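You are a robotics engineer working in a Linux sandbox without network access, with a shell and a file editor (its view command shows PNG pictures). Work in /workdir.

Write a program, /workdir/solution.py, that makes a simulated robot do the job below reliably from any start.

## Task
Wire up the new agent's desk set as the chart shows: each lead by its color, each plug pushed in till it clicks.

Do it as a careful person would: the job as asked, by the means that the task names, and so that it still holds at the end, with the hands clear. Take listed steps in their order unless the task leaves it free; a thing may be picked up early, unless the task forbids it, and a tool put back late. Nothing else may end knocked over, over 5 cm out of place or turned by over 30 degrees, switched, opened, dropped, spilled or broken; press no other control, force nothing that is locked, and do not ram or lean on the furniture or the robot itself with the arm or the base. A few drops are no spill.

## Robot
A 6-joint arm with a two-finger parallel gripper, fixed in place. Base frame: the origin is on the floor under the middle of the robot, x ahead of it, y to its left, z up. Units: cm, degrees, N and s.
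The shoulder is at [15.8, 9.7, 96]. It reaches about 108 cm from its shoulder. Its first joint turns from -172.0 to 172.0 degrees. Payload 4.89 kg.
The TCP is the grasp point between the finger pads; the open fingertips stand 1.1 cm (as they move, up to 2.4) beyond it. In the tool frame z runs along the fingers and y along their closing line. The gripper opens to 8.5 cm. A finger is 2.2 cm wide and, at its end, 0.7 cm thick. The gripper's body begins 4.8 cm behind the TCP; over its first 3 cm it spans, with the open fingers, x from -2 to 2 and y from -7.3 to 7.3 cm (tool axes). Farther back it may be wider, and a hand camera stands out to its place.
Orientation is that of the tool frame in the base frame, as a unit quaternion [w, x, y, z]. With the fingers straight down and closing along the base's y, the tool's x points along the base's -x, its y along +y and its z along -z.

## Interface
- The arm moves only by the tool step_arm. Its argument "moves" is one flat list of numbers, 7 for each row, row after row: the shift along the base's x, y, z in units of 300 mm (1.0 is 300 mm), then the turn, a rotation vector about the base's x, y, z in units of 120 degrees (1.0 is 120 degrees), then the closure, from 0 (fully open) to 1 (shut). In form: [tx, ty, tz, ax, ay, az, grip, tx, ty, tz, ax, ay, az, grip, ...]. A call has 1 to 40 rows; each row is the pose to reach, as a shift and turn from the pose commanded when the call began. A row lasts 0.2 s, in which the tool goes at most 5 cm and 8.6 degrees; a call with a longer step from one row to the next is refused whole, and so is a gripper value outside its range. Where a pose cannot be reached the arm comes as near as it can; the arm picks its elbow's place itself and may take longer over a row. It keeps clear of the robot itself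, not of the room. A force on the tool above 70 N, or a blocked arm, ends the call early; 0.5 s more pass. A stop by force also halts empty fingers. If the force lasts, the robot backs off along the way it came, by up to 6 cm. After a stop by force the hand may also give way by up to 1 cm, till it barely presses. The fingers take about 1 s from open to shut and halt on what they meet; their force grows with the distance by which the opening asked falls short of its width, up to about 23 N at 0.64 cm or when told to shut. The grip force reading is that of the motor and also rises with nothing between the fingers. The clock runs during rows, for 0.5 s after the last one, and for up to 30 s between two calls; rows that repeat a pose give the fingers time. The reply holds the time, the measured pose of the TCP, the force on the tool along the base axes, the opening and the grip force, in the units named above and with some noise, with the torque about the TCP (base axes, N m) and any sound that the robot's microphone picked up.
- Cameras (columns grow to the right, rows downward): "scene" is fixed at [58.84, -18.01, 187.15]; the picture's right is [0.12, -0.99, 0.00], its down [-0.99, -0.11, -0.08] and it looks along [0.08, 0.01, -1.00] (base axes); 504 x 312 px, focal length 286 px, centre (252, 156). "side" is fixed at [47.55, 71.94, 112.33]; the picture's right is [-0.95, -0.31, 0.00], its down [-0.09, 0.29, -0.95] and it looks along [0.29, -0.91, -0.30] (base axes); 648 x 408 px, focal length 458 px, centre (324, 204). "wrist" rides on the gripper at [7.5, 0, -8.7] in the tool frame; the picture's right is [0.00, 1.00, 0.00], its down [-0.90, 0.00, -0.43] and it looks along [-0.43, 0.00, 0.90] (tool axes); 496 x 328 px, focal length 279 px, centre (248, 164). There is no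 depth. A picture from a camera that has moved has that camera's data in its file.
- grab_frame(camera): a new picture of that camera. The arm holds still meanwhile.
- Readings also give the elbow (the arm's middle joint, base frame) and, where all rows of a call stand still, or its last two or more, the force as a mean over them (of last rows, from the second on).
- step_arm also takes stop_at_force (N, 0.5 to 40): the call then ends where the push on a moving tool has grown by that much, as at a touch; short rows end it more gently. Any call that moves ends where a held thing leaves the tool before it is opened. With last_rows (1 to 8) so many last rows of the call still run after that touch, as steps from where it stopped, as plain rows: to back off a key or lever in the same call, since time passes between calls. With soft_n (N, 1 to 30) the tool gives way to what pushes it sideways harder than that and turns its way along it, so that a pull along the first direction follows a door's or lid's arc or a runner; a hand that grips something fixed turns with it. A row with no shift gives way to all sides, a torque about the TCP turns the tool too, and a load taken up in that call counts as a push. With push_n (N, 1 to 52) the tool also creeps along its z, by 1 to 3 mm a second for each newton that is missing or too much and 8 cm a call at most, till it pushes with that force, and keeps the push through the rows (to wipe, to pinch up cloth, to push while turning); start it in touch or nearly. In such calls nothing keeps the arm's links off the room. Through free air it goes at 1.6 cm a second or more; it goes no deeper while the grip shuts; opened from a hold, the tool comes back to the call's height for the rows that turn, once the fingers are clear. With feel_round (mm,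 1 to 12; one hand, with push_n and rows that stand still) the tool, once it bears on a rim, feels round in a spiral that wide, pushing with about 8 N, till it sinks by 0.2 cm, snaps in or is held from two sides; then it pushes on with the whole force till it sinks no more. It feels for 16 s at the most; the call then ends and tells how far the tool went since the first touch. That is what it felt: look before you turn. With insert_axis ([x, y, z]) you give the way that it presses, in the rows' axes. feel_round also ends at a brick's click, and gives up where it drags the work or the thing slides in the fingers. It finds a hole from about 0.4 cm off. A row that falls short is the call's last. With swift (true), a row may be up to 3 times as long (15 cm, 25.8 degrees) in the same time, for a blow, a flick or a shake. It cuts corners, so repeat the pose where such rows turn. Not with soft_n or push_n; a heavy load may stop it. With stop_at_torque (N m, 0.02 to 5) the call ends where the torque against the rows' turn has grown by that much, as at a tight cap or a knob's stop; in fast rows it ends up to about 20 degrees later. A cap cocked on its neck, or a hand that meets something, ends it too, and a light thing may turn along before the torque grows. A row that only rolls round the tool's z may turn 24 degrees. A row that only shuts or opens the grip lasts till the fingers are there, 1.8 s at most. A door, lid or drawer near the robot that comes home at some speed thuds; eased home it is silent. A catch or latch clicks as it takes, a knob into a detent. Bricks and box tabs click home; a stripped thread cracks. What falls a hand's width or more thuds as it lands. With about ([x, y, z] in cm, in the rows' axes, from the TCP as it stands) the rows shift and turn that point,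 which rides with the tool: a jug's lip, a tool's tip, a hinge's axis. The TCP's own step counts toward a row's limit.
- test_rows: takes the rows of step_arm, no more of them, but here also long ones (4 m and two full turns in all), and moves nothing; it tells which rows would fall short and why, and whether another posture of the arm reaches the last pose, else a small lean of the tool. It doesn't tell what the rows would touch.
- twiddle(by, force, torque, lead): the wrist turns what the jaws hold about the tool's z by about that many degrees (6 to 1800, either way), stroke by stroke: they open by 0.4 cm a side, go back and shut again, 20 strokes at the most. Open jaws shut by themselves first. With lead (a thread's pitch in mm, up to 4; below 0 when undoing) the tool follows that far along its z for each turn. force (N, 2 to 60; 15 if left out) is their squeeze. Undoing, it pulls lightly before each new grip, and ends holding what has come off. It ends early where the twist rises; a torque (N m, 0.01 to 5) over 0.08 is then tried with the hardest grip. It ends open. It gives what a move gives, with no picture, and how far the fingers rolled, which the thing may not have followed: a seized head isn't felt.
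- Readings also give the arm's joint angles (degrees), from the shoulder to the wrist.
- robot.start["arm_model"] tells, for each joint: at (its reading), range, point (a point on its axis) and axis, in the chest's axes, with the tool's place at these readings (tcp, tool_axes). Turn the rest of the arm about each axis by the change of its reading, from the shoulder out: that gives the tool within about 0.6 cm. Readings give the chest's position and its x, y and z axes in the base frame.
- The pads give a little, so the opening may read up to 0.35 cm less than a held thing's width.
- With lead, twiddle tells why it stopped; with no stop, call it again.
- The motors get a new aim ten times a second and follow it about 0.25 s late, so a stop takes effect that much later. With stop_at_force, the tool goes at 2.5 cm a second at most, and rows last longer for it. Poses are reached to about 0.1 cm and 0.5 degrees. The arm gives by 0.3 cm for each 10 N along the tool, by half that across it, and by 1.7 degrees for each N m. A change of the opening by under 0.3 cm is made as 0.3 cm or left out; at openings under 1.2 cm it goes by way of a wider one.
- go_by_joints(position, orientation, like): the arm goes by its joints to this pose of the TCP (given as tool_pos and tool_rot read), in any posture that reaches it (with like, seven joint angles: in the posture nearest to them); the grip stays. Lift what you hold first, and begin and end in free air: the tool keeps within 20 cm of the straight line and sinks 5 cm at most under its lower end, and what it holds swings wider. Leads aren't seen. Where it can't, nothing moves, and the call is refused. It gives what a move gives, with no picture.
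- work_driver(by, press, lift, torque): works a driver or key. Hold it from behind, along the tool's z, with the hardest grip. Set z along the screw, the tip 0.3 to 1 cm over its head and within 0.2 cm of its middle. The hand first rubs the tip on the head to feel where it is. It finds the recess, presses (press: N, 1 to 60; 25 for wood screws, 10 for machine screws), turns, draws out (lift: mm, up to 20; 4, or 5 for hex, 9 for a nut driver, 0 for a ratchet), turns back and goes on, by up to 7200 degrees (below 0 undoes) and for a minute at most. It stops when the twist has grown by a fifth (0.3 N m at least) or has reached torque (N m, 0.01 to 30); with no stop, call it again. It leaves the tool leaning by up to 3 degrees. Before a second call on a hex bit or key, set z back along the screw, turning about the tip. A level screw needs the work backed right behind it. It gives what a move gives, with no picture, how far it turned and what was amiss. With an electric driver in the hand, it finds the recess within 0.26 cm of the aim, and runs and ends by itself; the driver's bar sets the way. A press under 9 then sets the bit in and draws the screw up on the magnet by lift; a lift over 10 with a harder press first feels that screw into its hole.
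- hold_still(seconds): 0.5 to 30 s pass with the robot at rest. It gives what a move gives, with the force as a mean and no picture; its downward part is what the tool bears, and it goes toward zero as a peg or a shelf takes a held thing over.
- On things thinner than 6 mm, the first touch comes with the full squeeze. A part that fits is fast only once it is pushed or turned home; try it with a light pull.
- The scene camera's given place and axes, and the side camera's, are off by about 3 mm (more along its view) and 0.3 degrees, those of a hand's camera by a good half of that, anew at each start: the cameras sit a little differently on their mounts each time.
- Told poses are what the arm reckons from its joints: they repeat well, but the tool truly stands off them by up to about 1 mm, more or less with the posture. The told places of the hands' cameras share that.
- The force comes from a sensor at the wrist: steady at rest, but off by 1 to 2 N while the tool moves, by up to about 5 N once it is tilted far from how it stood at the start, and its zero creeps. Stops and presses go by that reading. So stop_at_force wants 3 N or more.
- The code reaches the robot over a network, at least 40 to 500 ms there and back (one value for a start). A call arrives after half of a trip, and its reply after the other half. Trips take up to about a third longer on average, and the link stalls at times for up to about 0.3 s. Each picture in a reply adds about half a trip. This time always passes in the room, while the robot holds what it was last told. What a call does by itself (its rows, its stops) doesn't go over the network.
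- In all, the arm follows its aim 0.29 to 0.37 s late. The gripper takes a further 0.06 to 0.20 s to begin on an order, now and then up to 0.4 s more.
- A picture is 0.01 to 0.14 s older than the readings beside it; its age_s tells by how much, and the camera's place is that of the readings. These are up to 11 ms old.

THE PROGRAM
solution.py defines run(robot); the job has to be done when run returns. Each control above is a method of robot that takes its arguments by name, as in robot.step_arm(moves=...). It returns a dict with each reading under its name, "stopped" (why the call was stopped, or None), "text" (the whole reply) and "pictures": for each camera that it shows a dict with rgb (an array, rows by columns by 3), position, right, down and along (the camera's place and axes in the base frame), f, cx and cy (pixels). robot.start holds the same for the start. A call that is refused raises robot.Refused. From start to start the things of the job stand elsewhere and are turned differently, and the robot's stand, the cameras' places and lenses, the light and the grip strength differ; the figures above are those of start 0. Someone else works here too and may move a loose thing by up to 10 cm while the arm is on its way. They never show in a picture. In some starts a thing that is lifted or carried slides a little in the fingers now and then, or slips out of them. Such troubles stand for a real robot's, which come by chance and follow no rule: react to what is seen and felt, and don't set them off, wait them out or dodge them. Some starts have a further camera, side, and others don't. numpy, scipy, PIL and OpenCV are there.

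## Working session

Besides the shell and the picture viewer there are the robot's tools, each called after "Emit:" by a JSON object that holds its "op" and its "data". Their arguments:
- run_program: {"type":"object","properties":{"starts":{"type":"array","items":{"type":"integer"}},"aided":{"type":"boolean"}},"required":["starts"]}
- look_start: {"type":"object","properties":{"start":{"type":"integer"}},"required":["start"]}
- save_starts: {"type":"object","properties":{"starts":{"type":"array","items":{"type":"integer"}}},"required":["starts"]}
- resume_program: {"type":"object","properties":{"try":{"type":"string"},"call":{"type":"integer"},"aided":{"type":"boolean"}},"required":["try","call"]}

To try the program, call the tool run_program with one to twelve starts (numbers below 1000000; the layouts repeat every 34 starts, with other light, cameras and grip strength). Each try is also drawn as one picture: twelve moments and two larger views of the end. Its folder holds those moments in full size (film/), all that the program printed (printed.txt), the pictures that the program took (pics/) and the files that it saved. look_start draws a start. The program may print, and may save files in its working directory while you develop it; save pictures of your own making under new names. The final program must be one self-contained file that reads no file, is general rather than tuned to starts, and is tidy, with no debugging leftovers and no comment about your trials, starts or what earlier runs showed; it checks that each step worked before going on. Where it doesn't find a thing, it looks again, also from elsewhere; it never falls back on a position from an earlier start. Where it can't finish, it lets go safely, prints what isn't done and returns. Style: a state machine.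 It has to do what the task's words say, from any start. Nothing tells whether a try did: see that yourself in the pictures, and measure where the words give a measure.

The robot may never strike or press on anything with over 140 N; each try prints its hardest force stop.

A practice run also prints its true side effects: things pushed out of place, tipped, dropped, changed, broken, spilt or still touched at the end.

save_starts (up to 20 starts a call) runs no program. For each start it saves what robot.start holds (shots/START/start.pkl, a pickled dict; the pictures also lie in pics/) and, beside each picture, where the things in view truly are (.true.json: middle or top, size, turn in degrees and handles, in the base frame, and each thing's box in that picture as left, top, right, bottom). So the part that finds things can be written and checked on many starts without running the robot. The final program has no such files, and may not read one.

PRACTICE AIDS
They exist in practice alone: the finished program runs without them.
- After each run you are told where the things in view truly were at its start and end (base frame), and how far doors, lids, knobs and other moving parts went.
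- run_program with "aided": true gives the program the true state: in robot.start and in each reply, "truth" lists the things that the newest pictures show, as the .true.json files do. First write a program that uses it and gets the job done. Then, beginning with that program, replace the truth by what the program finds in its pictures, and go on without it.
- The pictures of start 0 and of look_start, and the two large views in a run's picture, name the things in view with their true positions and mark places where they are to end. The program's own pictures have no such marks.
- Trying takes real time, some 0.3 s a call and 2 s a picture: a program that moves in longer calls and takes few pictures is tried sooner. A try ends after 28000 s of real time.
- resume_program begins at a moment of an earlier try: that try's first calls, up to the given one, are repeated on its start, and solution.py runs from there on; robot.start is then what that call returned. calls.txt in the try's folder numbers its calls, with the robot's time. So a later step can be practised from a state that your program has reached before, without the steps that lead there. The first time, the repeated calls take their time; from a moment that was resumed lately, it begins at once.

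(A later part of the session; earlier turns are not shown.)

View /workdir/v/m0.png

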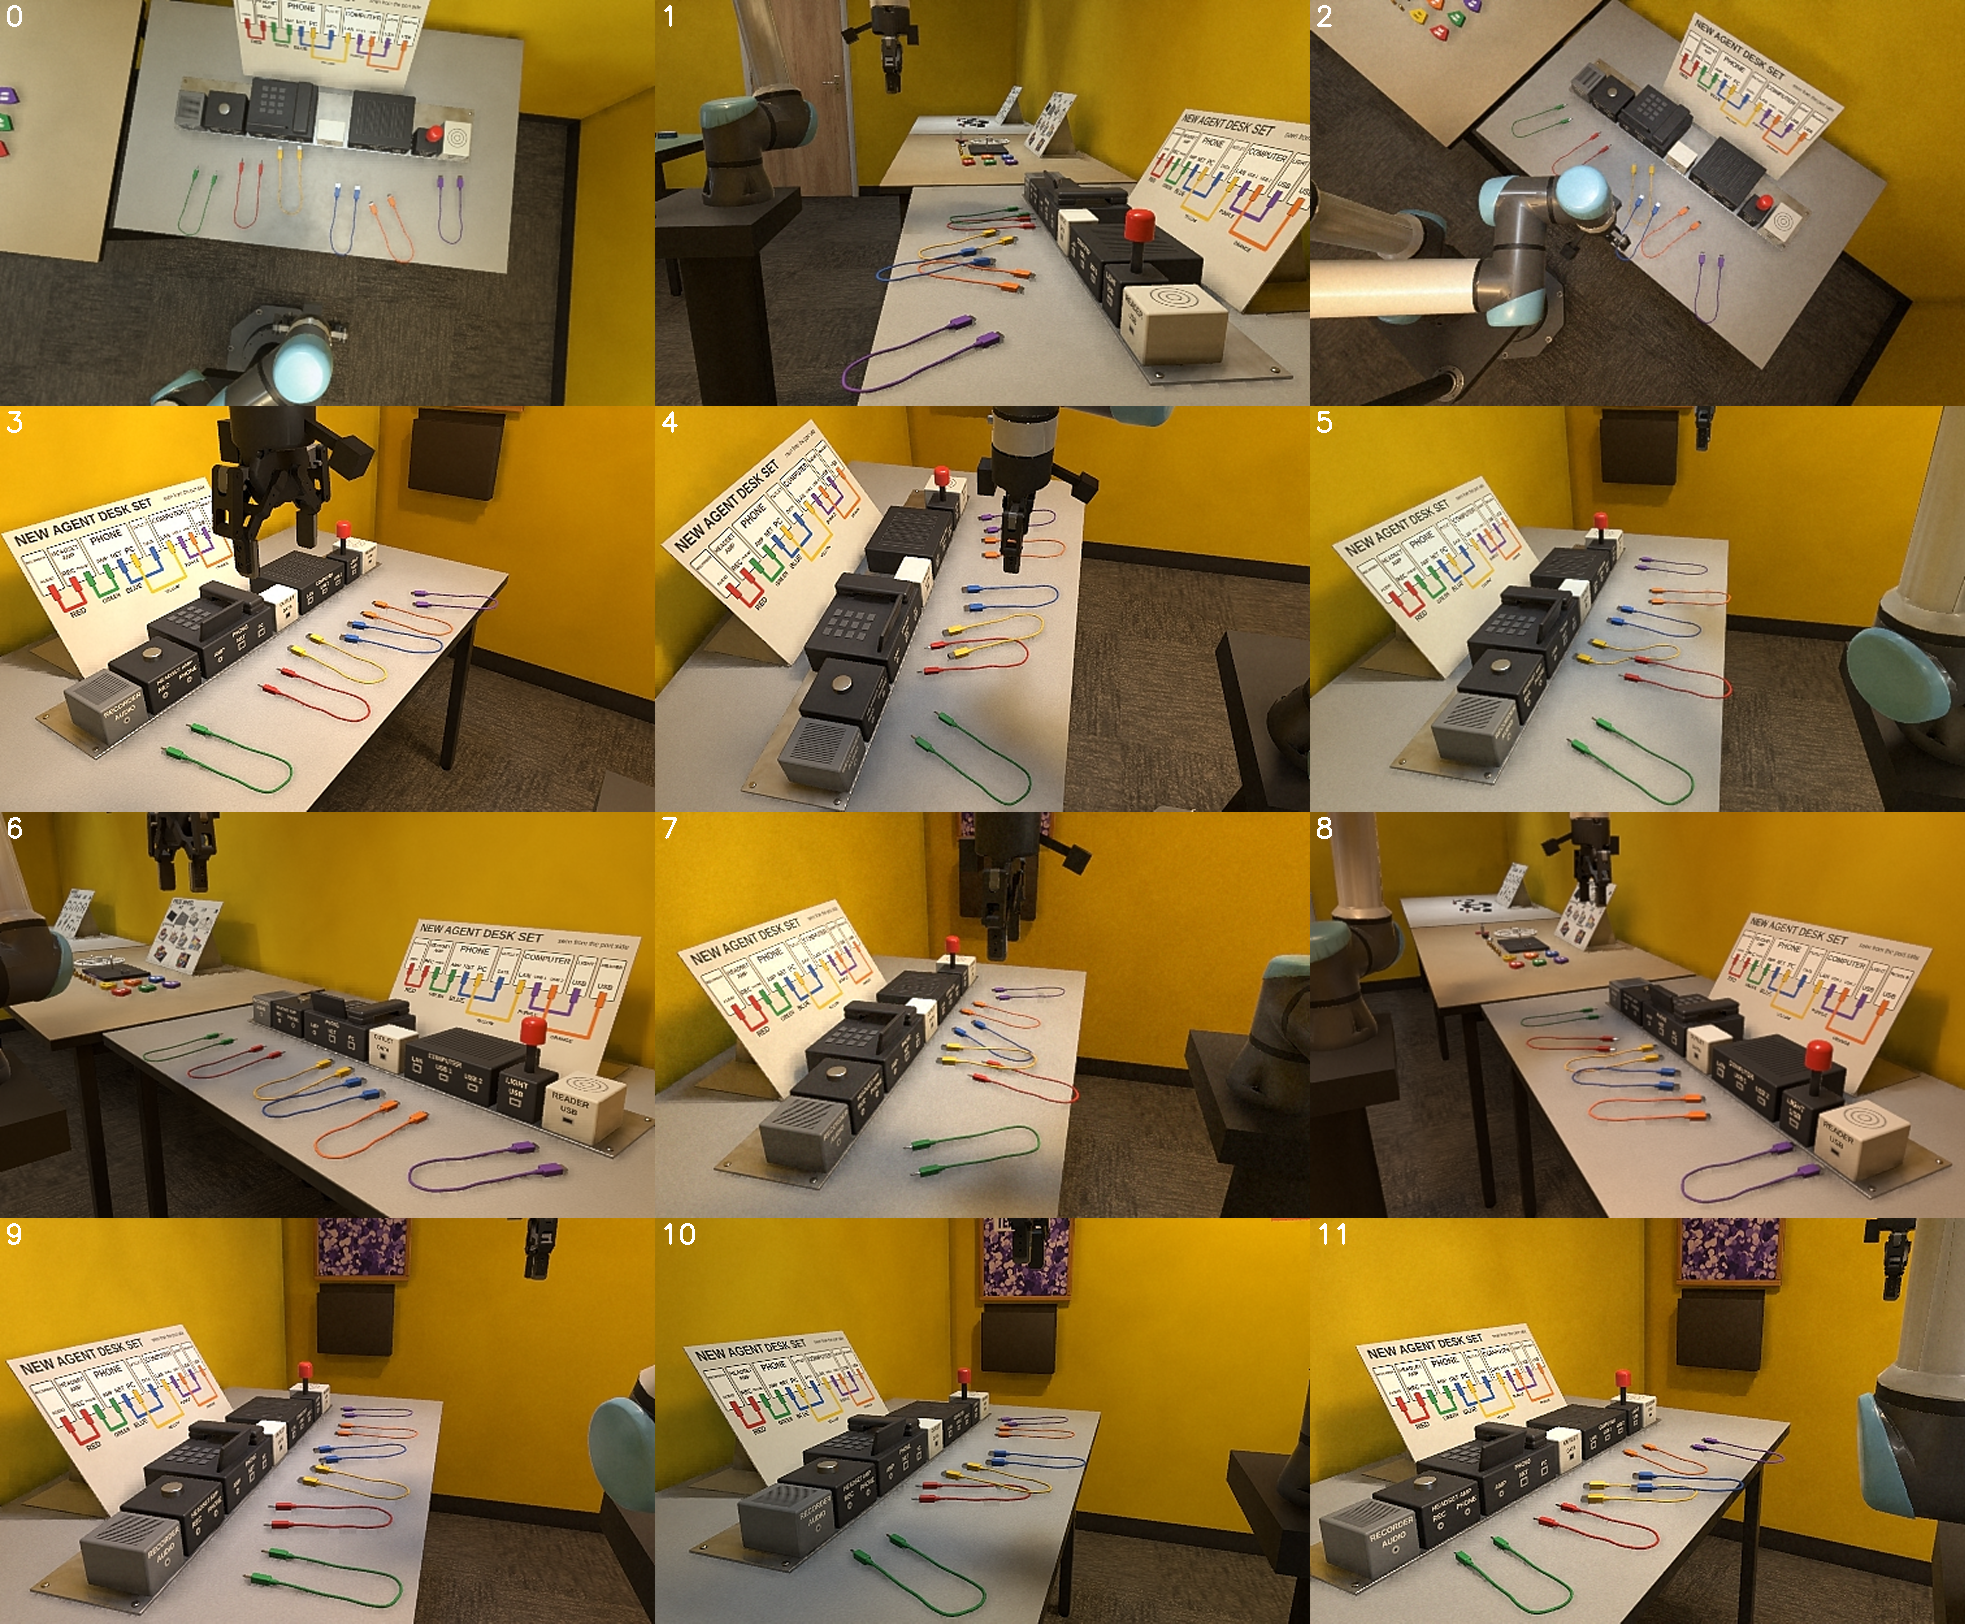

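View /workdir/v/m1.png

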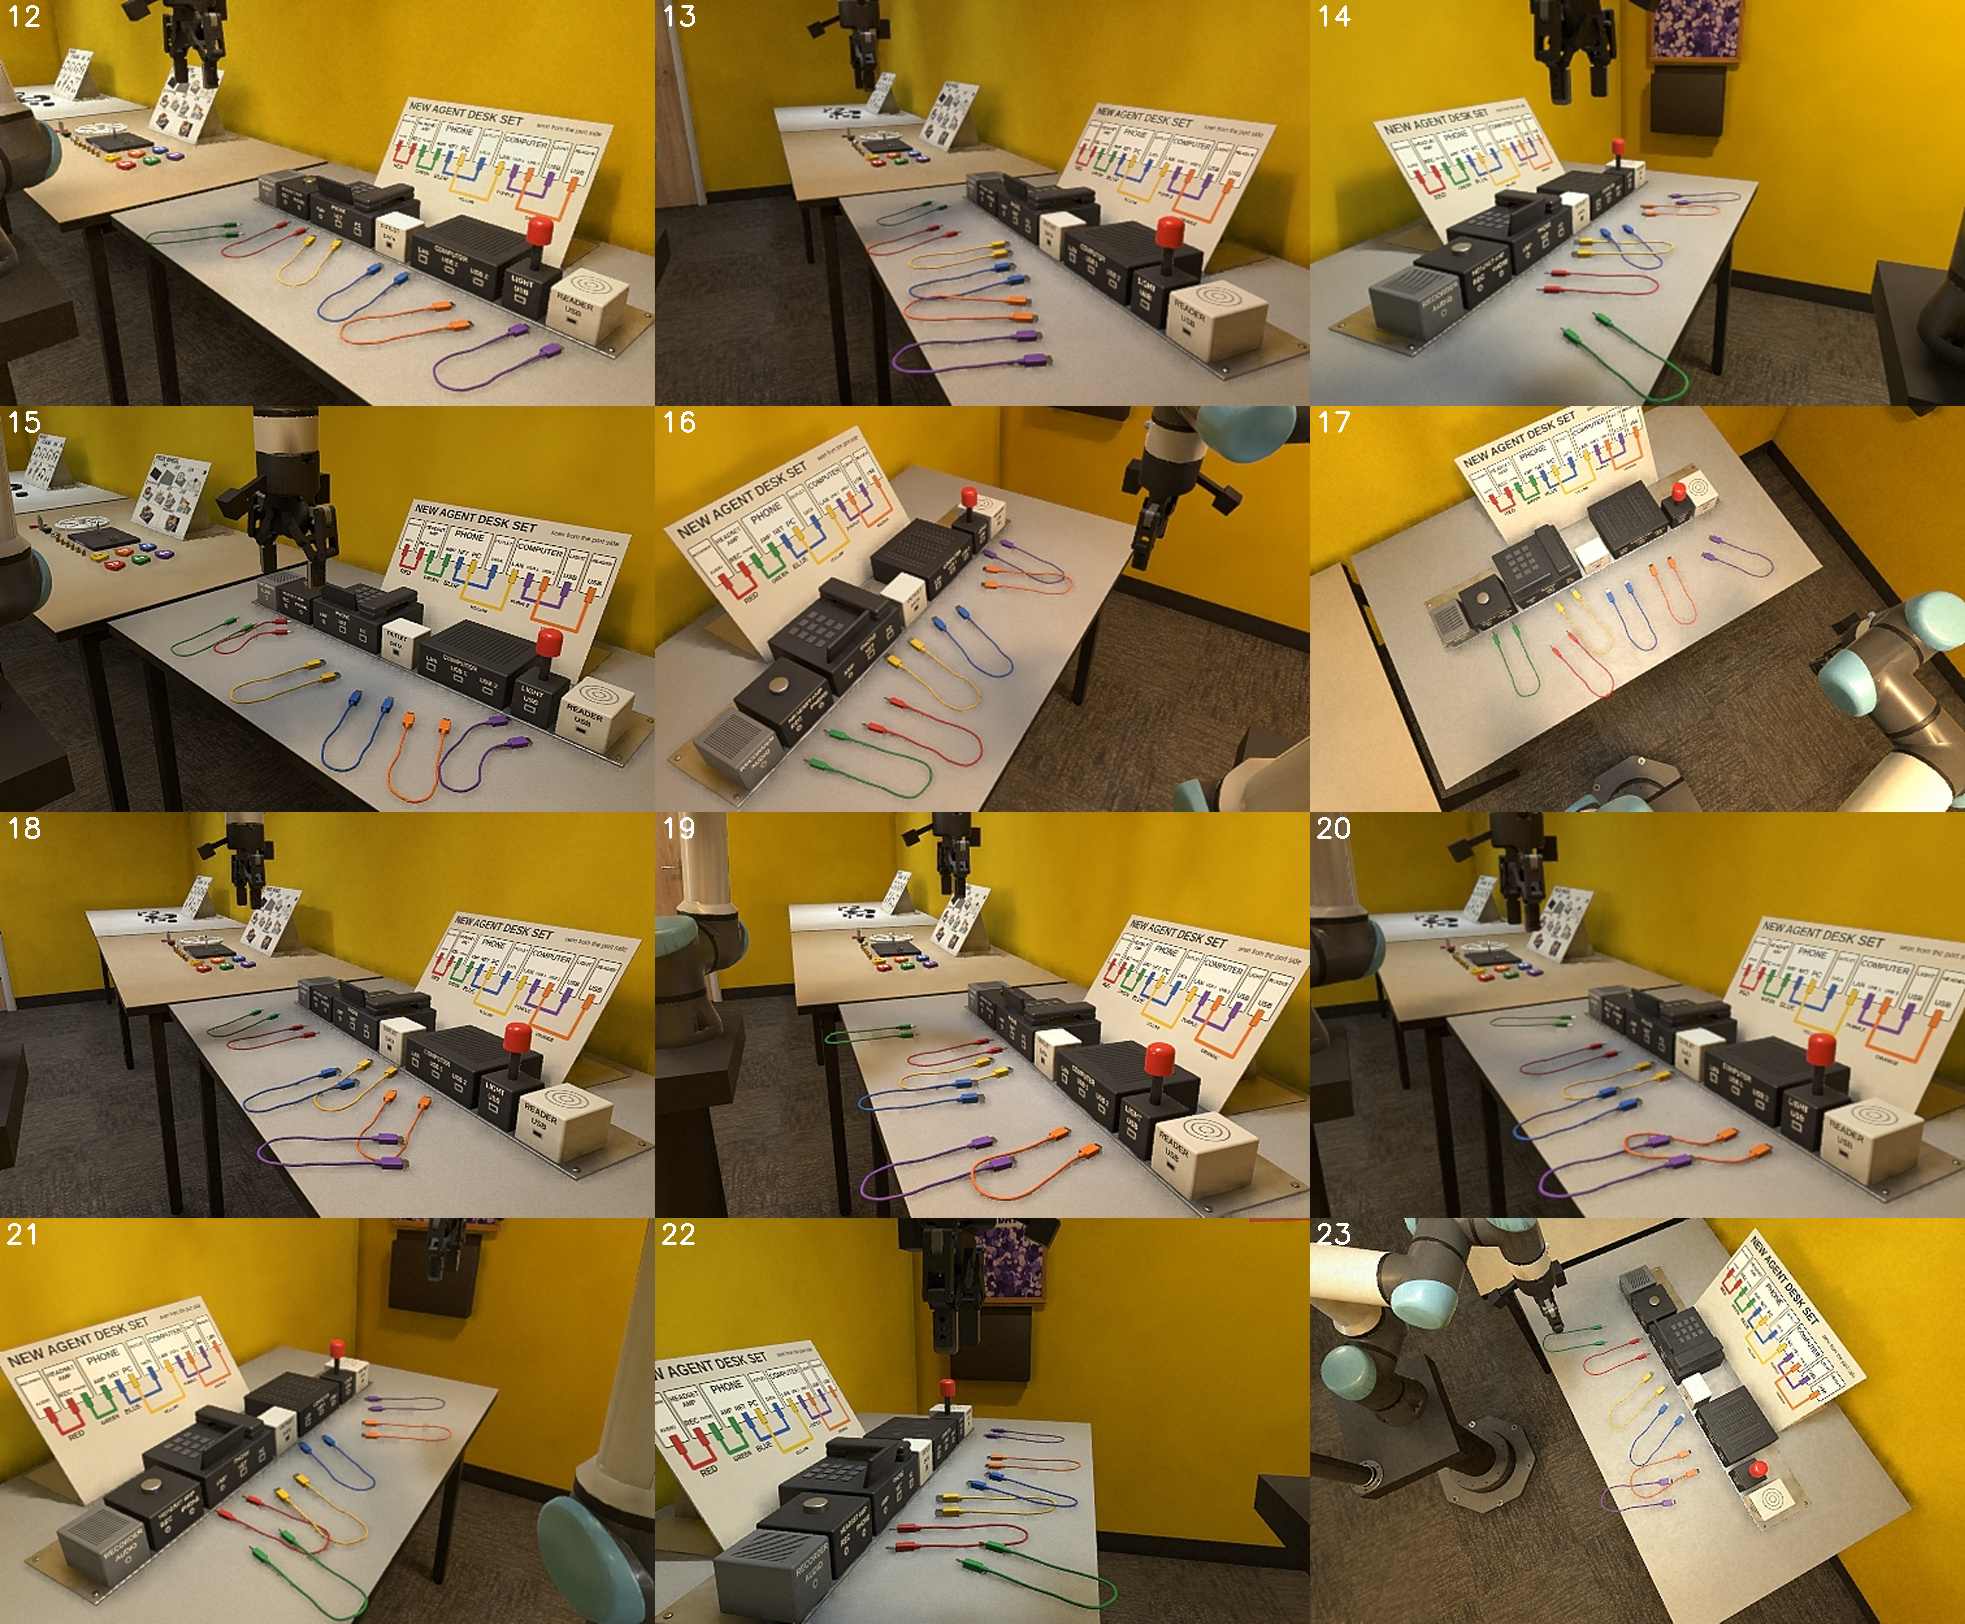

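View /workdir/v/m2.png

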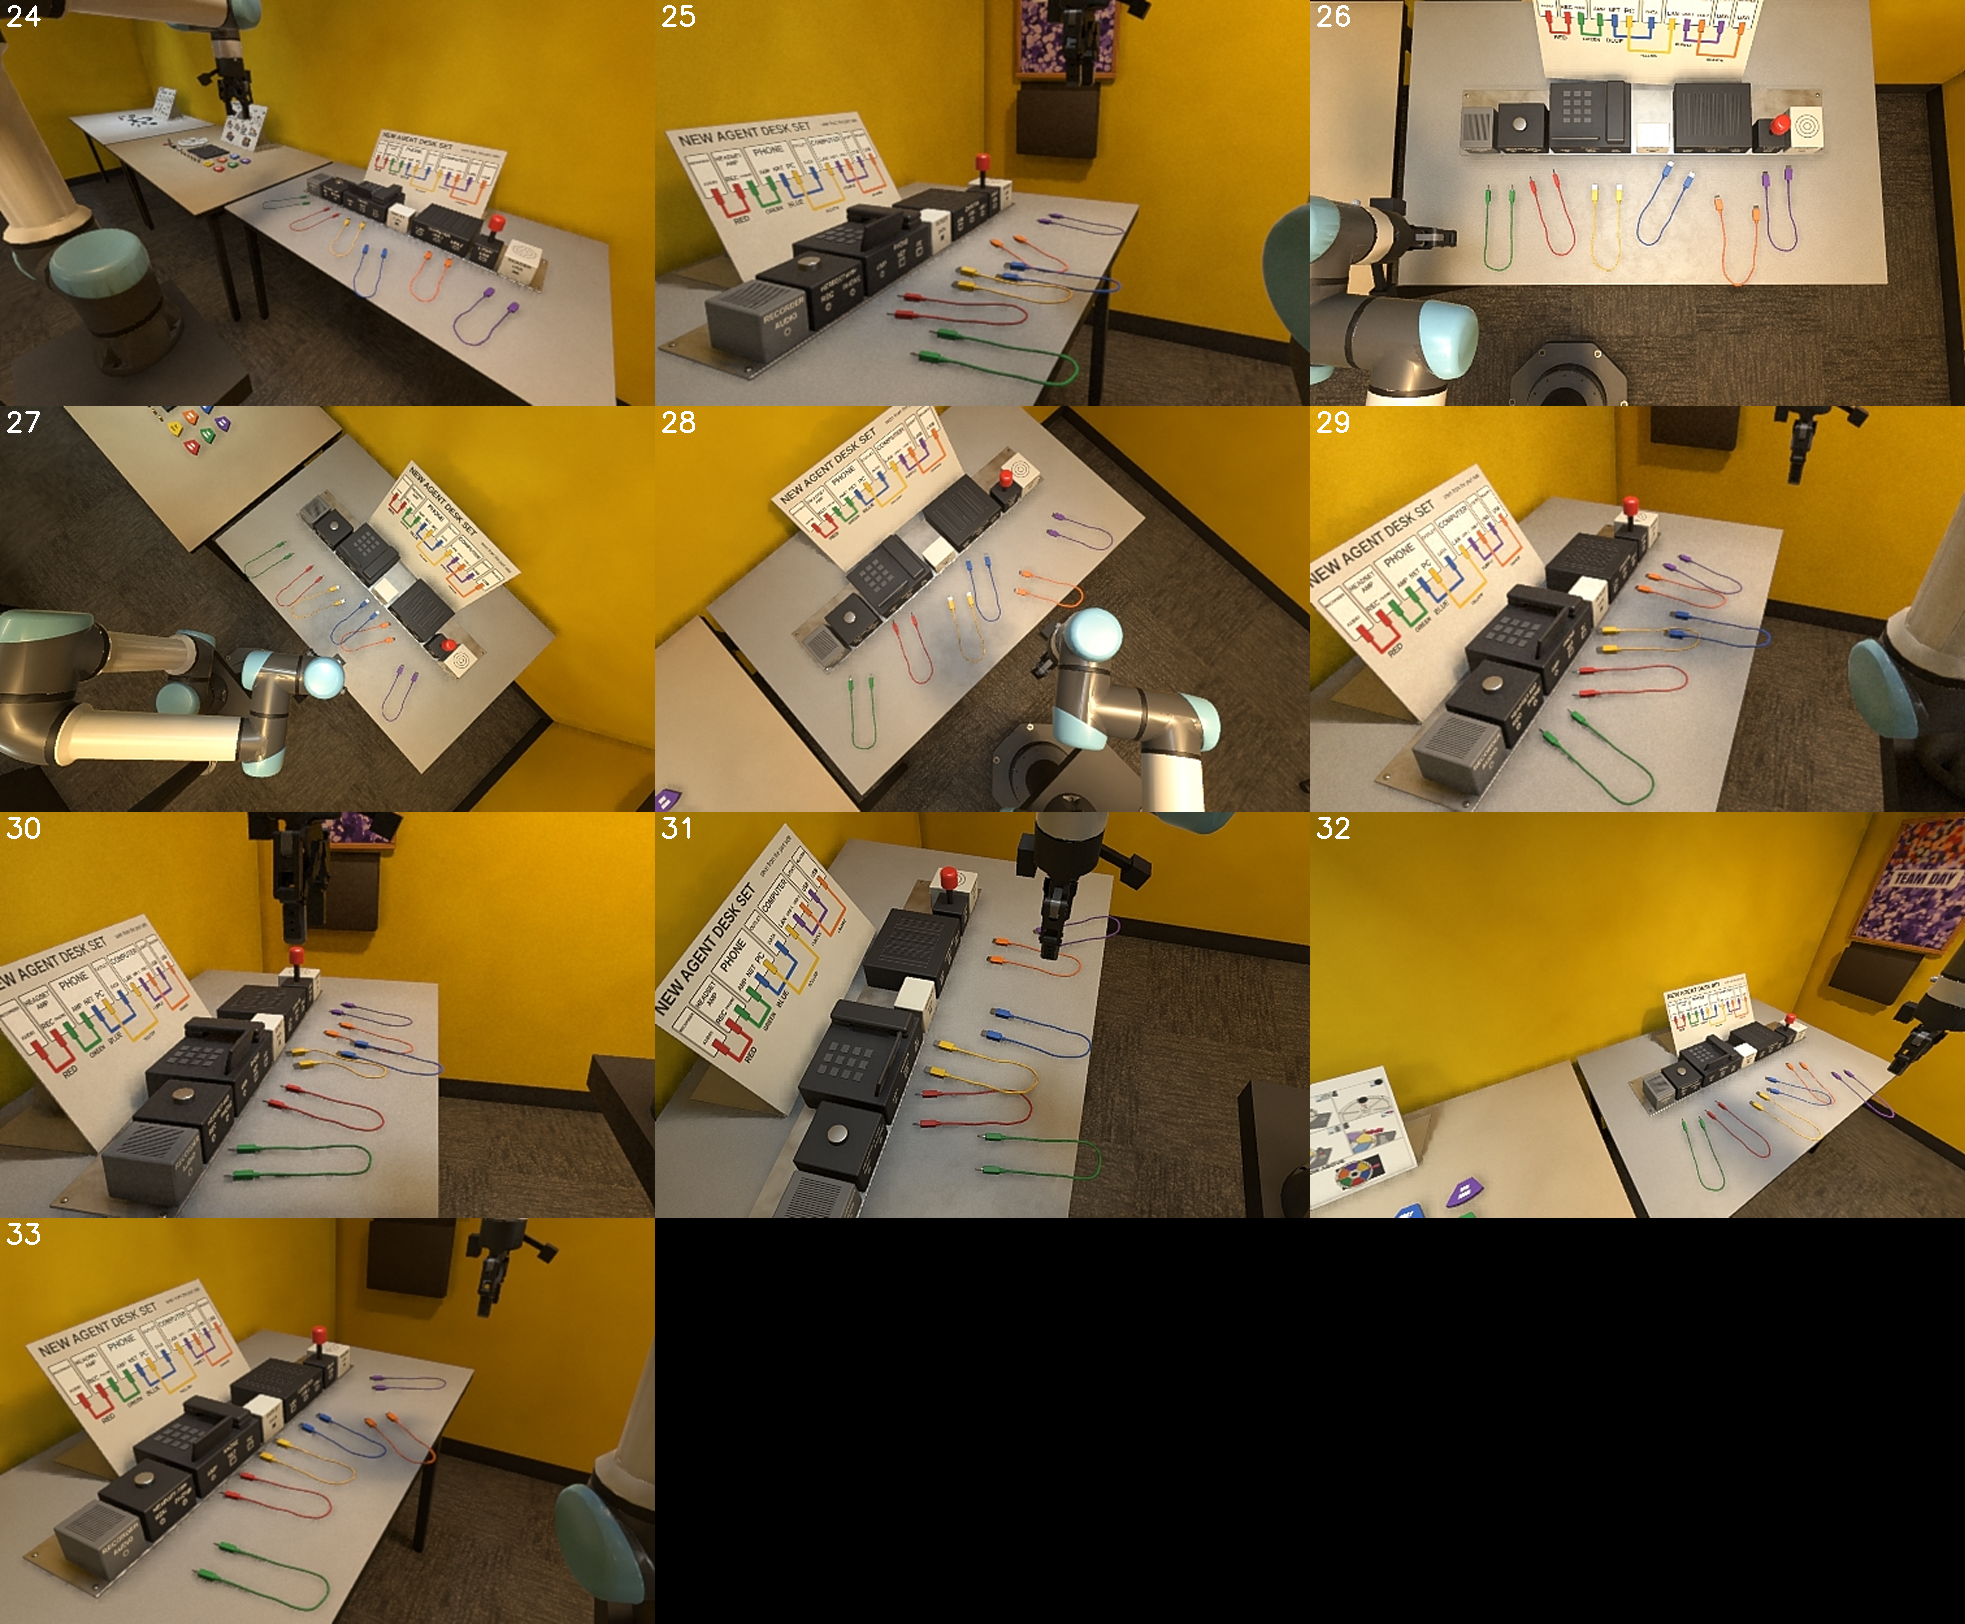

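```bash
cd /workdir; python3 -c "
import pickle,json,numpy as np
names=set()
for s in range(34):
    st=pickle.load(open(f'shots/{s}/start.pkl','rb'))
    T={}
    for c in st['pictures']:
        for t in json.load(open(f'shots/{s}/pics/000_{c}.true.json'))['things']:
            names.add(t['name']); T[(t['name'],tuple(t['centre']))]=t
    print(s,st['tool_pos'],st['tool_rot'],st['chest position'],st['joint angles'],[ (c,p['f'],p['rgb'].shape[:2]) for c,p in st['pictures'].items()])
    print('    ',' '.join('%s(%.0f,%.0f,%.1f|%d)'%(t['name'][0],*t['centre'],t['yaw']+90) for k,t in T.items() if 'plug' in t['name']))
print(names)
"
```

```text
0 [41.51, -16.9, 109.48] [0.0, 0.0, 1.0, -0.001] [-0.01, -0.01, 96.0] [-45.3, -16.5, 0.0, 111.1, 94.5, 90.1, -45.3] [('scene', 285.6, (312, 504)), ('wrist', 278.9, (328, 496)), ('side', 458.5, (408, 648))]
     r(77,11,74.5|1) r(77,5,74.5|1) g(73,24,74.5|-10) g(72,18,74.5|-10) b(73,-20,74.6|0) b(73,-26,74.6|0) y(82,-1,74.6|8) y(83,-7,74.6|8) p(79,-51,74.5|5) p(80,-57,74.5|5)
1 [43.76, -12.07, 105.5] [-0.001, 0.0, 1.0, 0.001] [0.01, 0.01, 95.99] [-37.5, -15.2, 0.0, 115.9, 100.6, 90.0, -37.5] [('scene', 379.1, (312, 504)), ('wrist', 278.9, (328, 496)), ('side', 560.5, (408, 648))]
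     r(73,-4,74.6|2) r(73,-9,74.5|-1) g(72,6,74.5|20) g(74,0,74.5|19) b(58,-26,74.6|20) b(60,-31,74.8|21) y(63,-14,74.6|33) y(67,-19,74.6|33) p(56,-53,74.5|34) p(59,-58,74.5|34)
2 [47.86, -27.36, 107.84] [0.0, 0.0, 1.0, 0.0] [0.0, -0.0, 95.99] [-48.7, -0.6, 0.0, 100.1, 99.4, 90.0, -48.7] [('scene', 268.6, (312, 504)), ('wrist', 278.9, (328, 496)), ('side', 513.6, (408, 648))]
     r(74,3,74.5|-14) r(72,-3,74.5|-14) g(74,20,74.5|-29) g(72,15,74.5|-29) b(65,-24,74.7|13) b(66,-29,74.6|13) y(73,-15,74.6|36) y(76,-20,74.6|36) p(63,-50,74.5|30) p(66,-56,74.5|30)
3 [50.02, 4.43, 112.66] [0.001, 0.001, 1.0, 0.0] [-0.01, 0.0, 96.0] [-11.9, -9.6, 0.0, 101.1, 91.6, 89.9, -11.8] [('scene', 387.3, (312, 504)), ('wrist', 278.9, (328, 496)), ('side', 560.5, (408, 648))]
     r(70,-15,74.5|4) r(71,-21,74.5|4) g(72,6,74.5|8) g(73,-0,74.5|8) b(67,-38,74.6|16) b(69,-44,74.6|16) y(73,-28,74.6|-4) y(73,-34,74.6|-4) p(61,-62,74.5|29) p(64,-67,74.5|29)
4 [55.81, -5.41, 105.94] [0.001, 0.0, 1.0, 0.0] [-0.01, -0.01, 96.0] [-21.7, 0.0, 0.0, 102.4, 102.4, 90.0, -21.7] [('scene', 370.1, (312, 504)), ('wrist', 278.9, (328, 496)), ('side', 472.7, (408, 648))]
     r(71,-5,74.5|18) r(71,-12,74.5|24) g(68,10,74.5|-25) g(65,4,74.5|-25) b(66,-24,74.6|17) b(67,-29,74.6|17) y(66,-10,74.6|32) y(68,-16,74.6|31) p(67,-53,74.5|26) p(70,-59,74.5|26)
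5 [46.95, -34.56, 114.19] [0.0, 0.001, 1.0, 0.0] [0.02, -0.01, 96.0] [-54.6, 3.6, 0.0, 86.5, 90.0, 90.0, -54.5] [('scene', 343.1, (312, 504)), ('wrist', 278.9, (328, 496)), ('side', 442.5, (408, 648))]
     r(57,-10,74.5|-8) r(56,-15,74.6|-8) g(61,9,74.5|-26) g(59,4,74.5|-26) b(64,-29,74.6|-10) b(63,-35,74.6|-10) y(67,-14,74.6|-16) y(66,-19,74.6|-16) p(63,-60,74.5|-3) p(63,-66,74.5|-3)
6 [32.29, -29.92, 110.7] [0.0, 0.002, 1.0, -0.003] [0.01, 0.01, 96.01] [-68.2, -16.1, 0.0, 109.0, 93.2, 90.1, -68.1] [('scene', 415.0, (312, 504)), ('wrist', 278.9, (328, 496)), ('side', 472.9, (408, 648))]
     r(60,-4,74.5|5) r(61,-10,74.5|5) g(58,11,74.5|3) g(58,5,74.5|3) b(63,-32,74.6|-12) b(61,-38,74.6|-17) y(65,-21,74.6|5) y(65,-27,74.6|1) p(64,-65,74.5|-26) p(62,-70,74.5|-26)
7 [48.68, 19.91, 107.36] [0.0, -0.001, 1.0, 0.0] [-0.01, -0.01, 96.0] [8.4, -4.7, 0.0, 104.6, 99.9, 90.0, 8.4] [('scene', 364.8, (312, 504)), ('wrist', 278.9, (328, 496)), ('side', 447.4, (408, 648))]
     r(57,-0,74.5|-14) r(56,-6,74.5|-14) g(58,26,74.5|32) g(61,21,74.5|32) b(66,-19,74.6|-35) b(62,-24,74.6|-35) y(64,-5,74.6|8) y(65,-11,74.6|8) p(60,-43,74.5|24) p(63,-48,74.5|24)
8 [56.53, -17.95, 107.55] [0.0, 0.0, 1.0, 0.0] [0.02, 0.01, 96.0] [-34.0, 4.4, 0.0, 95.3, 99.8, 90.0, -34.0] [('scene', 387.2, (312, 504)), ('wrist', 278.9, (328, 496)), ('side', 560.5, (408, 648))]
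     r(62,-14,74.5|-32) r(58,-19,74.5|-32) g(65,8,74.5|-6) g(64,2,74.5|-6) b(65,-35,74.6|-34) b(62,-40,74.6|-33) y(67,-22,74.6|-5) y(66,-28,74.6|-7) p(68,-65,74.5|-4) p(68,-71,74.5|-4)
9 [29.84, -31.82, 113.48] [0.0, 0.0, 1.0, 0.0] [-0.01, -0.01, 95.99] [-72.8, -16.1, 0.0, 104.8, 88.8, 90.0, -72.8] [('scene', 350.9, (312, 504)), ('wrist', 278.9, (328, 496)), ('side', 480.2, (408, 648))]
     r(67,-5,74.5|15) r(69,-11,74.5|15) g(65,8,74.5|-1) g(65,2,74.5|-1) b(66,-33,74.6|30) b(69,-38,74.6|30) y(67,-21,74.6|-7) y(66,-27,74.6|-7) p(69,-65,74.5|17) p(71,-70,74.5|17)
10 [50.29, 12.31, 113.77] [0.001, 0.0, 1.0, 0.0] [-0.01, 0.01, 96.02] [-1.4, -7.1, 0.0, 97.4, 90.3, 90.0, -1.4] [('scene', 354.6, (312, 504)), ('wrist', 278.9, (328, 496)), ('side', 433.6, (408, 648))]
     r(69,7,74.5|21) r(71,2,74.5|20) g(69,27,74.5|-25) g(67,22,74.5|-25) b(62,-15,74.6|11) b(63,-20,74.6|11) y(68,-5,74.6|-9) y(66,-10,74.6|-8) p(67,-47,74.5|33) p(70,-52,74.5|33)
11 [26.67, -44.73, 110.0] [0.0, 0.0, 1.0, 0.0] [-0.01, -0.0, 96.01] [-81.0, -2.1, 0.0, 98.3, 96.3, 90.0, -81.0] [('scene', 400.6, (312, 504)), ('wrist', 278.9, (328, 496)), ('side', 363.4, (408, 648))]
     r(72,-4,74.5|-1) r(72,-10,74.5|-1) g(76,11,74.5|-17) g(74,5,74.5|-17) b(64,-23,74.7|25) b(66,-29,74.6|25) y(69,-15,74.6|29) y(72,-20,74.6|29) p(63,-50,74.5|-5) p(62,-56,74.5|-5)
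12 [38.11, -24.26, 111.24] [0.0, 0.001, 1.0, -0.001] [-0.0, 0.0, 96.0] [-56.5, -15.3, 0.0, 107.6, 92.3, 90.1, -56.4] [('scene', 406.3, (312, 504)), ('wrist', 278.9, (328, 496)), ('side', 346.6, (408, 648))]
     r(66,-7,74.5|7) r(67,-13,74.5|7) g(57,0,74.5|-28) g(54,-5,74.5|-28) b(66,-37,74.6|9) b(66,-43,74.6|9) y(65,-19,74.6|29) y(68,-24,74.6|29) p(67,-66,74.5|-12) p(66,-72,74.5|-12)
13 [56.04, -0.69, 107.69] [0.0, 0.0, 1.0, 0.0] [0.01, -0.0, 95.99] [-16.3, -0.6, 0.0, 100.2, 99.7, 90.0, -16.3] [('scene', 390.5, (312, 504)), ('wrist', 278.9, (328, 496)), ('side', 386.8, (408, 648))]
     r(71,5,74.5|20) r(73,-1,74.5|15) g(75,25,74.5|27) g(78,20,74.5|28) b(76,-22,74.6|0) b(76,-28,74.6|1) y(80,-12,74.6|-2) y(78,-16,74.6|-1) p(68,-46,74.5|-17) p(67,-51,74.5|-17)
14 [54.9, 11.09, 109.59] [0.0, 0.0, 1.0, 0.0] [-0.0, 0.01, 96.02] [-2.6, -0.8, 0.0, 97.7, 97.0, 90.0, -2.7] [('scene', 341.4, (312, 504)), ('wrist', 278.9, (328, 496)), ('side', 348.2, (408, 648))]
     r(68,1,74.5|20) r(70,-5,74.5|20) g(58,11,74.5|-25) g(56,5,74.5|-25) b(70,-25,74.7|-42) b(66,-29,74.7|-42) y(70,-14,74.7|26) y(72,-19,74.6|25) p(60,-53,74.5|36) p(64,-58,74.5|36)
15 [42.16, -39.87, 104.59] [0.0, 0.0, 1.0, 0.0] [0.01, -0.01, 95.99] [-62.2, 5.5, 0.0, 98.5, 104.1, 90.0, -62.2] [('scene', 413.6, (312, 504)), ('wrist', 278.9, (328, 496)), ('side', 440.6, (408, 648))]
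     r(74,2,74.5|-40) r(70,-3,74.5|-40) g(65,11,74.5|7) g(66,5,74.5|7) b(61,-34,74.6|24) b(64,-39,74.6|24) y(65,-19,74.6|-15) y(63,-25,74.6|-15) p(74,-55,74.5|-31) p(70,-60,74.5|-31)
16 [39.07, -24.2, 105.52] [0.0, 0.001, 1.0, 0.001] [0.0, 0.0, 95.98] [-55.3, -13.2, 0.0, 114.4, 101.1, 90.0, -55.2] [('scene', 399.7, (312, 504)), ('wrist', 278.9, (328, 496)), ('side', 389.7, (408, 648))]
     r(72,6,74.5|11) r(72,-0,74.5|4) g(76,16,74.5|10) g(77,10,74.5|10) b(76,-21,74.6|-25) b(74,-26,74.6|-25) y(78,-8,74.6|-9) y(77,-14,74.6|-13) p(79,-48,74.5|-9) p(77,-54,74.5|-8)
17 [25.49, -58.84, 104.7] [0.0, 0.0, 1.0, 0.0] [0.0, -0.02, 95.99] [-84.2, 16.5, 0.0, 85.0, 101.5, 90.0, -84.1] [('scene', 297.5, (312, 504)), ('wrist', 278.9, (328, 496)), ('side', 469.2, (408, 648))]
     r(61,-8,74.5|14) r(63,-14,74.5|14) g(73,4,74.5|-3) g(72,-2,74.5|-3) b(68,-29,74.6|-3) b(67,-35,74.6|-3) y(72,-15,74.6|8) y(73,-21,74.6|8) p(64,-61,74.5|37) p(67,-66,74.5|37)
18 [61.08, 8.06, 105.05] [0.0, 0.0, 1.0, 0.001] [0.01, -0.01, 96.0] [-5.6, 7.8, 0.0, 95.2, 103.1, 89.9, -5.7] [('scene', 381.9, (312, 504)), ('wrist', 278.9, (328, 496)), ('side', 363.0, (408, 648))]
     r(73,11,74.5|3) r(74,5,74.5|3) g(68,28,74.5|27) g(71,22,74.5|27) b(68,-16,74.6|6) b(68,-22,74.7|5) y(76,-16,74.6|27) y(78,-21,74.6|27) p(65,-40,74.5|-29) p(62,-46,74.5|-29)
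19 [59.94, -11.34, 107.77] [0.001, 0.0, 1.0, 0.001] [-0.01, -0.01, 96.0] [-26.0, 6.4, 0.0, 92.8, 99.2, 89.9, -25.9] [('scene', 400.9, (312, 504)), ('wrist', 278.9, (328, 496)), ('side', 457.8, (408, 648))]
     r(67,-10,74.5|8) r(68,-16,74.5|8) g(53,5,74.5|-8) g(52,-1,74.5|-8) b(56,-30,74.6|-8) b(55,-36,74.6|-8) y(63,-22,74.6|16) y(64,-28,74.6|16) p(52,-50,74.5|5) p(53,-56,74.5|5)
20 [42.44, -34.66, 104.92] [0.0, 0.0, 1.0, 0.0] [-0.01, 0.0, 96.0] [-59.0, 0.6, 0.0, 103.3, 103.9, 90.0, -59.0] [('scene', 418.3, (312, 504)), ('wrist', 278.9, (328, 496)), ('side', 484.6, (408, 648))]
     r(64,-13,74.5|8) r(64,-19,74.5|8) g(66,10,74.5|-31) g(63,5,74.5|-31) b(55,-36,74.6|9) b(56,-42,74.6|9) y(67,-28,74.6|8) y(68,-34,74.6|8) p(55,-54,74.5|-2) p(54,-60,74.5|-2)
21 [50.06, -32.78, 112.94] [0.0, 0.001, 1.0, 0.0] [0.01, -0.01, 96.0] [-50.7, 5.5, 0.0, 86.2, 91.7, 90.0, -50.7] [('scene', 370.8, (312, 504)), ('wrist', 278.9, (328, 496)), ('side', 442.9, (408, 648))]
     r(74,4,74.5|-2) r(72,-2,74.5|-1) g(62,9,74.5|-15) g(61,3,74.6|-19) b(73,-23,74.6|-29) b(70,-28,74.6|-29) y(68,-6,74.7|-25) y(67,-12,74.6|-22) p(68,-48,74.5|34) p(71,-53,74.5|34)
22 [59.57, 19.54, 105.59] [0.0, 0.0, 1.0, 0.0] [0.01, 0.02, 96.01] [6.5, 9.6, 0.0, 92.4, 102.0, 90.0, 6.5] [('scene', 376.4, (312, 504)), ('wrist', 278.9, (328, 496)), ('side', 479.4, (408, 648))]
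     r(72,6,74.5|18) r(73,1,74.5|18) g(61,9,74.5|-20) g(59,4,74.6|-20) b(66,-20,74.7|-25) b(63,-25,74.6|-25) y(68,-6,74.6|16) y(70,-12,74.6|16) p(70,-56,74.5|-7) p(69,-62,74.5|-7)
23 [54.31, -13.88, 110.28] [0.0, 0.0, 1.0, -0.001] [-0.01, -0.0, 96.01] [-31.4, -0.7, 0.0, 96.6, 95.9, 90.0, -31.4] [('scene', 279.0, (312, 504)), ('wrist', 278.9, (328, 496)), ('side', 560.5, (408, 648))]
     r(77,-10,74.5|-4) r(77,-16,74.5|-4) g(69,0,74.5|-17) g(67,-6,74.5|-17) b(74,-35,74.6|25) b(77,-40,74.6|25) y(75,-23,74.6|18) y(76,-29,74.6|18) p(64,-55,74.5|-20) p(62,-60,74.5|-20)
24 [49.7, 25.95, 114.21] [0.0, 0.0, 1.0, 0.0] [0.01, 0.01, 96.01] [15.4, -0.3, 0.0, 90.4, 90.2, 90.0, 15.4] [('scene', 204.7, (312, 504)), ('wrist', 278.9, (328, 496)), ('side', 540.1, (408, 648))]
     r(76,13,74.5|-11) r(75,7,74.5|-11) g(77,28,74.5|-33) g(74,23,74.5|-33) b(65,-14,74.6|23) b(67,-19,74.6|23) y(74,1,74.6|19) y(75,-5,74.6|19) p(72,-49,74.5|-13) p(71,-54,74.5|-13)
25 [48.07, -29.52, 109.15] [0.0, 0.001, 1.0, 0.0] [0.01, 0.0, 96.0] [-50.2, 1.1, 0.0, 96.5, 97.5, 90.0, -50.1] [('scene', 377.1, (312, 504)), ('wrist', 278.9, (328, 496)), ('side', 560.5, (408, 648))]
     r(68,-8,74.5|16) r(70,-14,74.5|9) g(59,0,74.5|6) g(60,-6,74.5|6) b(59,-27,74.6|10) b(59,-33,74.6|6) y(64,-21,74.6|3) y(66,-27,74.6|-7) p(63,-64,74.5|-11) p(62,-70,74.5|-11)
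26 [58.6, 8.49, 112.74] [0.0, 0.001, 1.0, 0.001] [-0.02, -0.01, 96.0] [-5.4, 3.2, 0.0, 88.9, 92.2, 89.9, -5.4] [('scene', 349.6, (312, 504)), ('wrist', 278.9, (328, 496)), ('side', 560.5, (408, 648))]
     r(74,-1,74.5|17) r(75,-6,74.5|17) g(71,10,74.5|0) g(71,4,74.5|0) b(77,-34,74.6|-28) b(74,-40,74.6|-28) y(71,-16,74.6|-1) y(71,-22,74.6|-1) p(75,-59,74.5|1) p(76,-65,74.5|-3)
27 [43.88, -21.74, 104.47] [-0.001, 0.001, 1.0, -0.001] [-0.02, 0.0, 95.99] [-47.6, -8.8, 0.0, 112.6, 103.7, 90.2, -47.6] [('scene', 223.5, (312, 504)), ('wrist', 278.9, (328, 496)), ('side', 478.9, (408, 648))]
     r(65,12,74.5|-1) r(65,6,74.5|-1) g(63,27,74.5|-10) g(62,21,74.5|-10) b(71,-14,74.6|-1) b(71,-20,74.7|-1) y(66,-1,74.6|-22) y(64,-7,74.6|-22) p(64,-42,74.5|21) p(66,-47,74.5|21)
28 [41.57, -24.06, 106.79] [0.0, 0.0, 1.0, 0.0] [-0.01, 0.0, 95.99] [-52.3, -10.6, 0.0, 110.5, 99.9, 90.0, -52.3] [('scene', 289.5, (312, 504)), ('wrist', 278.9, (328, 496)), ('side', 430.1, (408, 648))]
     r(78,-1,74.5|-23) r(76,-7,74.5|-23) g(74,20,74.5|-37) g(71,15,74.5|-37) b(77,-31,74.6|-31) b(74,-36,74.6|-31) y(71,-18,74.6|-30) y(68,-23,74.6|-30) p(66,-57,74.5|26) p(69,-63,74.5|26)
29 [37.66, -34.86, 106.56] [0.0, 0.0, 1.0, 0.0] [0.02, 0.01, 96.0] [-64.3, -4.4, 0.0, 105.6, 101.2, 90.0, -64.3] [('scene', 381.9, (312, 504)), ('wrist', 278.9, (328, 496)), ('side', 516.4, (408, 648))]
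     r(66,1,74.5|25) r(68,-4,74.5|25) g(67,12,74.5|-24) g(65,7,74.5|-24) b(55,-20,74.6|8) b(56,-27,74.6|3) y(66,-11,74.6|23) y(68,-17,74.6|24) p(64,-46,74.5|-25) p(61,-52,74.5|-25)
30 [60.63, 19.88, 110.66] [0.0, 0.0, 1.0, 0.0] [-0.01, -0.0, 96.01] [6.7, 10.2, 0.0, 84.2, 94.3, 90.0, 6.7] [('scene', 392.8, (312, 504)), ('wrist', 278.9, (328, 496)), ('side', 560.5, (408, 648))]
     r(72,-1,74.5|-14) r(70,-7,74.5|-14) g(71,18,74.5|15) g(72,12,74.5|15) b(62,-23,74.6|-17) b(61,-28,74.7|-17) y(70,-17,74.6|30) y(73,-22,74.6|30) p(69,-47,74.5|-19) p(67,-53,74.5|-19)
31 [53.62, -14.81, 113.54] [0.0, 0.0, 1.0, 0.0] [-0.0, -0.01, 96.0] [-32.9, -1.6, 0.0, 92.6, 91.1, 90.0, -32.9] [('scene', 410.8, (312, 504)), ('wrist', 278.9, (328, 496)), ('side', 478.5, (408, 648))]
     r(70,-3,74.5|15) r(72,-8,74.5|14) g(58,3,74.5|10) g(59,-3,74.5|10) b(63,-24,74.6|-5) b(63,-30,74.6|-5) y(72,-13,74.6|-4) y(72,-20,74.6|-6) p(56,-52,74.5|31) p(59,-57,74.5|31)
32 [45.17, -18.22, 110.44] [-0.002, 0.0, 1.0, 0.0] [0.0, -0.0, 95.99] [-42.9, -10.8, 0.0, 105.3, 94.3, 90.1, -43.0] [('scene', 177.0, (312, 504)), ('wrist', 278.9, (328, 496)), ('side', 454.2, (408, 648))]
     r(72,4,74.5|10) r(73,-1,74.5|10) g(73,15,74.5|-21) g(71,9,74.5|-21) b(68,-24,74.6|39) b(72,-28,74.6|37) y(66,-12,74.6|16) y(68,-18,74.6|16) p(60,-53,74.5|-19) p(58,-59,74.5|-19)
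33 [42.97, -37.84, 105.31] [0.0, 0.0, 1.0, 0.0] [-0.02, 0.01, 95.99] [-60.4, 4.0, 0.0, 99.0, 103.0, 90.0, -60.4] [('scene', 358.1, (312, 504)), ('wrist', 278.9, (328, 496)), ('side', 381.3, (408, 648))]
     r(78,1,74.5|7) r(78,-5,74.5|7) g(70,18,74.5|7) g(70,12,74.5|7) b(76,-26,74.6|-14) b(75,-32,74.6|-14) y(78,-12,74.6|-3) y(78,-18,74.6|-3) p(69,-54,74.5|29) p(72,-59,74.5|29)
{'orange lead', 'red plug', 'blue plug', 'yellow lead', 'yellow plug', 'red lead', 'blue lead', 'purple lead', 'purple plug', 'green lead', 'green plug'}
```

```bash
cd /workdir; cat > base.py <<'E'
import numpy as np, cv2, pickle
from scipy.spatial.transform import Rotation as Rot
DOWN=np.diag([-1.,1.,-1.])
def hand(yaw=0.,pitch=0.,roll=0.):
    return Rot.from_euler('ZYX',[yaw,-pitch,roll],degrees=True).as_matrix()@DOWN
def quat_mat(q): return Rot.from_quat([q[1],q[2],q[3],q[0]]).as_matrix()
class Arm:
    def __init__(s,robot):
        s.r=robot; s.take(robot.start); s.grip=0.; s.cp=s.p.copy(); s.cR=s.R.copy(); s.log=[]
    def take(s,rep):
        s.rep=rep; s.p=np.array(rep['tool_pos'],float); s.R=quat_mat(rep['tool_rot']); return rep
    def move(s,p=None,R=None,grip=None,step=4.5,hold=0,sync=True,**kw):
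        if sync: s.cp=s.p.copy(); s.cR=s.R.copy()
        p=s.cp if p is None else np.array(p,float); R=s.cR if R is None else R
        if grip is not None: s.grip=grip
        d=p-s.cp; rv=Rot.from_matrix(R@s.cR.T).as_rotvec(degrees=True)
        n=int(max(1,np.ceil(np.linalg.norm(d)/step),np.ceil(np.linalg.norm(rv)/8)))
        rows=[]
        for k in list(range(1,n+1))+[n]*hold:
            rows+=list(d*k/n/30)+list(rv*k/n/120)+[s.grip]
        rep=s.take(s.r.step_arm(moves=[float(x) for x in rows],**kw)); s.cp=p.copy(); s.cR=R.copy()
        return rep
    def shot(s,cam='wrist',tag=''):
        rep=s.r.grab_frame(camera=cam); pic=rep['pictures'][cam]
        s.log.append(dict(tag=tag,cam=cam,pic=pic,p=s.p.copy(),R=s.R.copy())); return pic
    def save(s): pickle.dump(s.log,open('log.pkl','wb'))
E
cp base.py solution.py; cat >> solution.py <<'E'
def run(robot):
    a=Arm(robot)
    r=a.move([62,-15,100],hand(0,10)); print(r['text'],list(r.keys()),list(r.get('pictures',{}).keys()))
    r=robot.grab_frame(camera='wrist'); print(r['text'],list(r.keys()))
    for y in [20,-15,-50]:
        a.move([70,y,100],hand(0,10),hold=1); a.shot(tag='high'); print(a.p)
    for y in np.arange(-58,36,10):
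        a.move([78,y,82],hand(0,25),hold=1); a.shot(tag='port'); print(a.p,a.rep['time_s'])
    a.shot('side');a.shot('scene')
    for (x,y) in [(73,21.3),(73,-22.5),(70,-34),(78,-53.6)]:
        a.move([x,y,85],hand(0,0)); a.move([x,y,78],hand(0,0),hold=1); a.shot(tag='plug'); a.move([x,y,85],hand(0,0))
    a.save()
E
```

```text
(no output)
```

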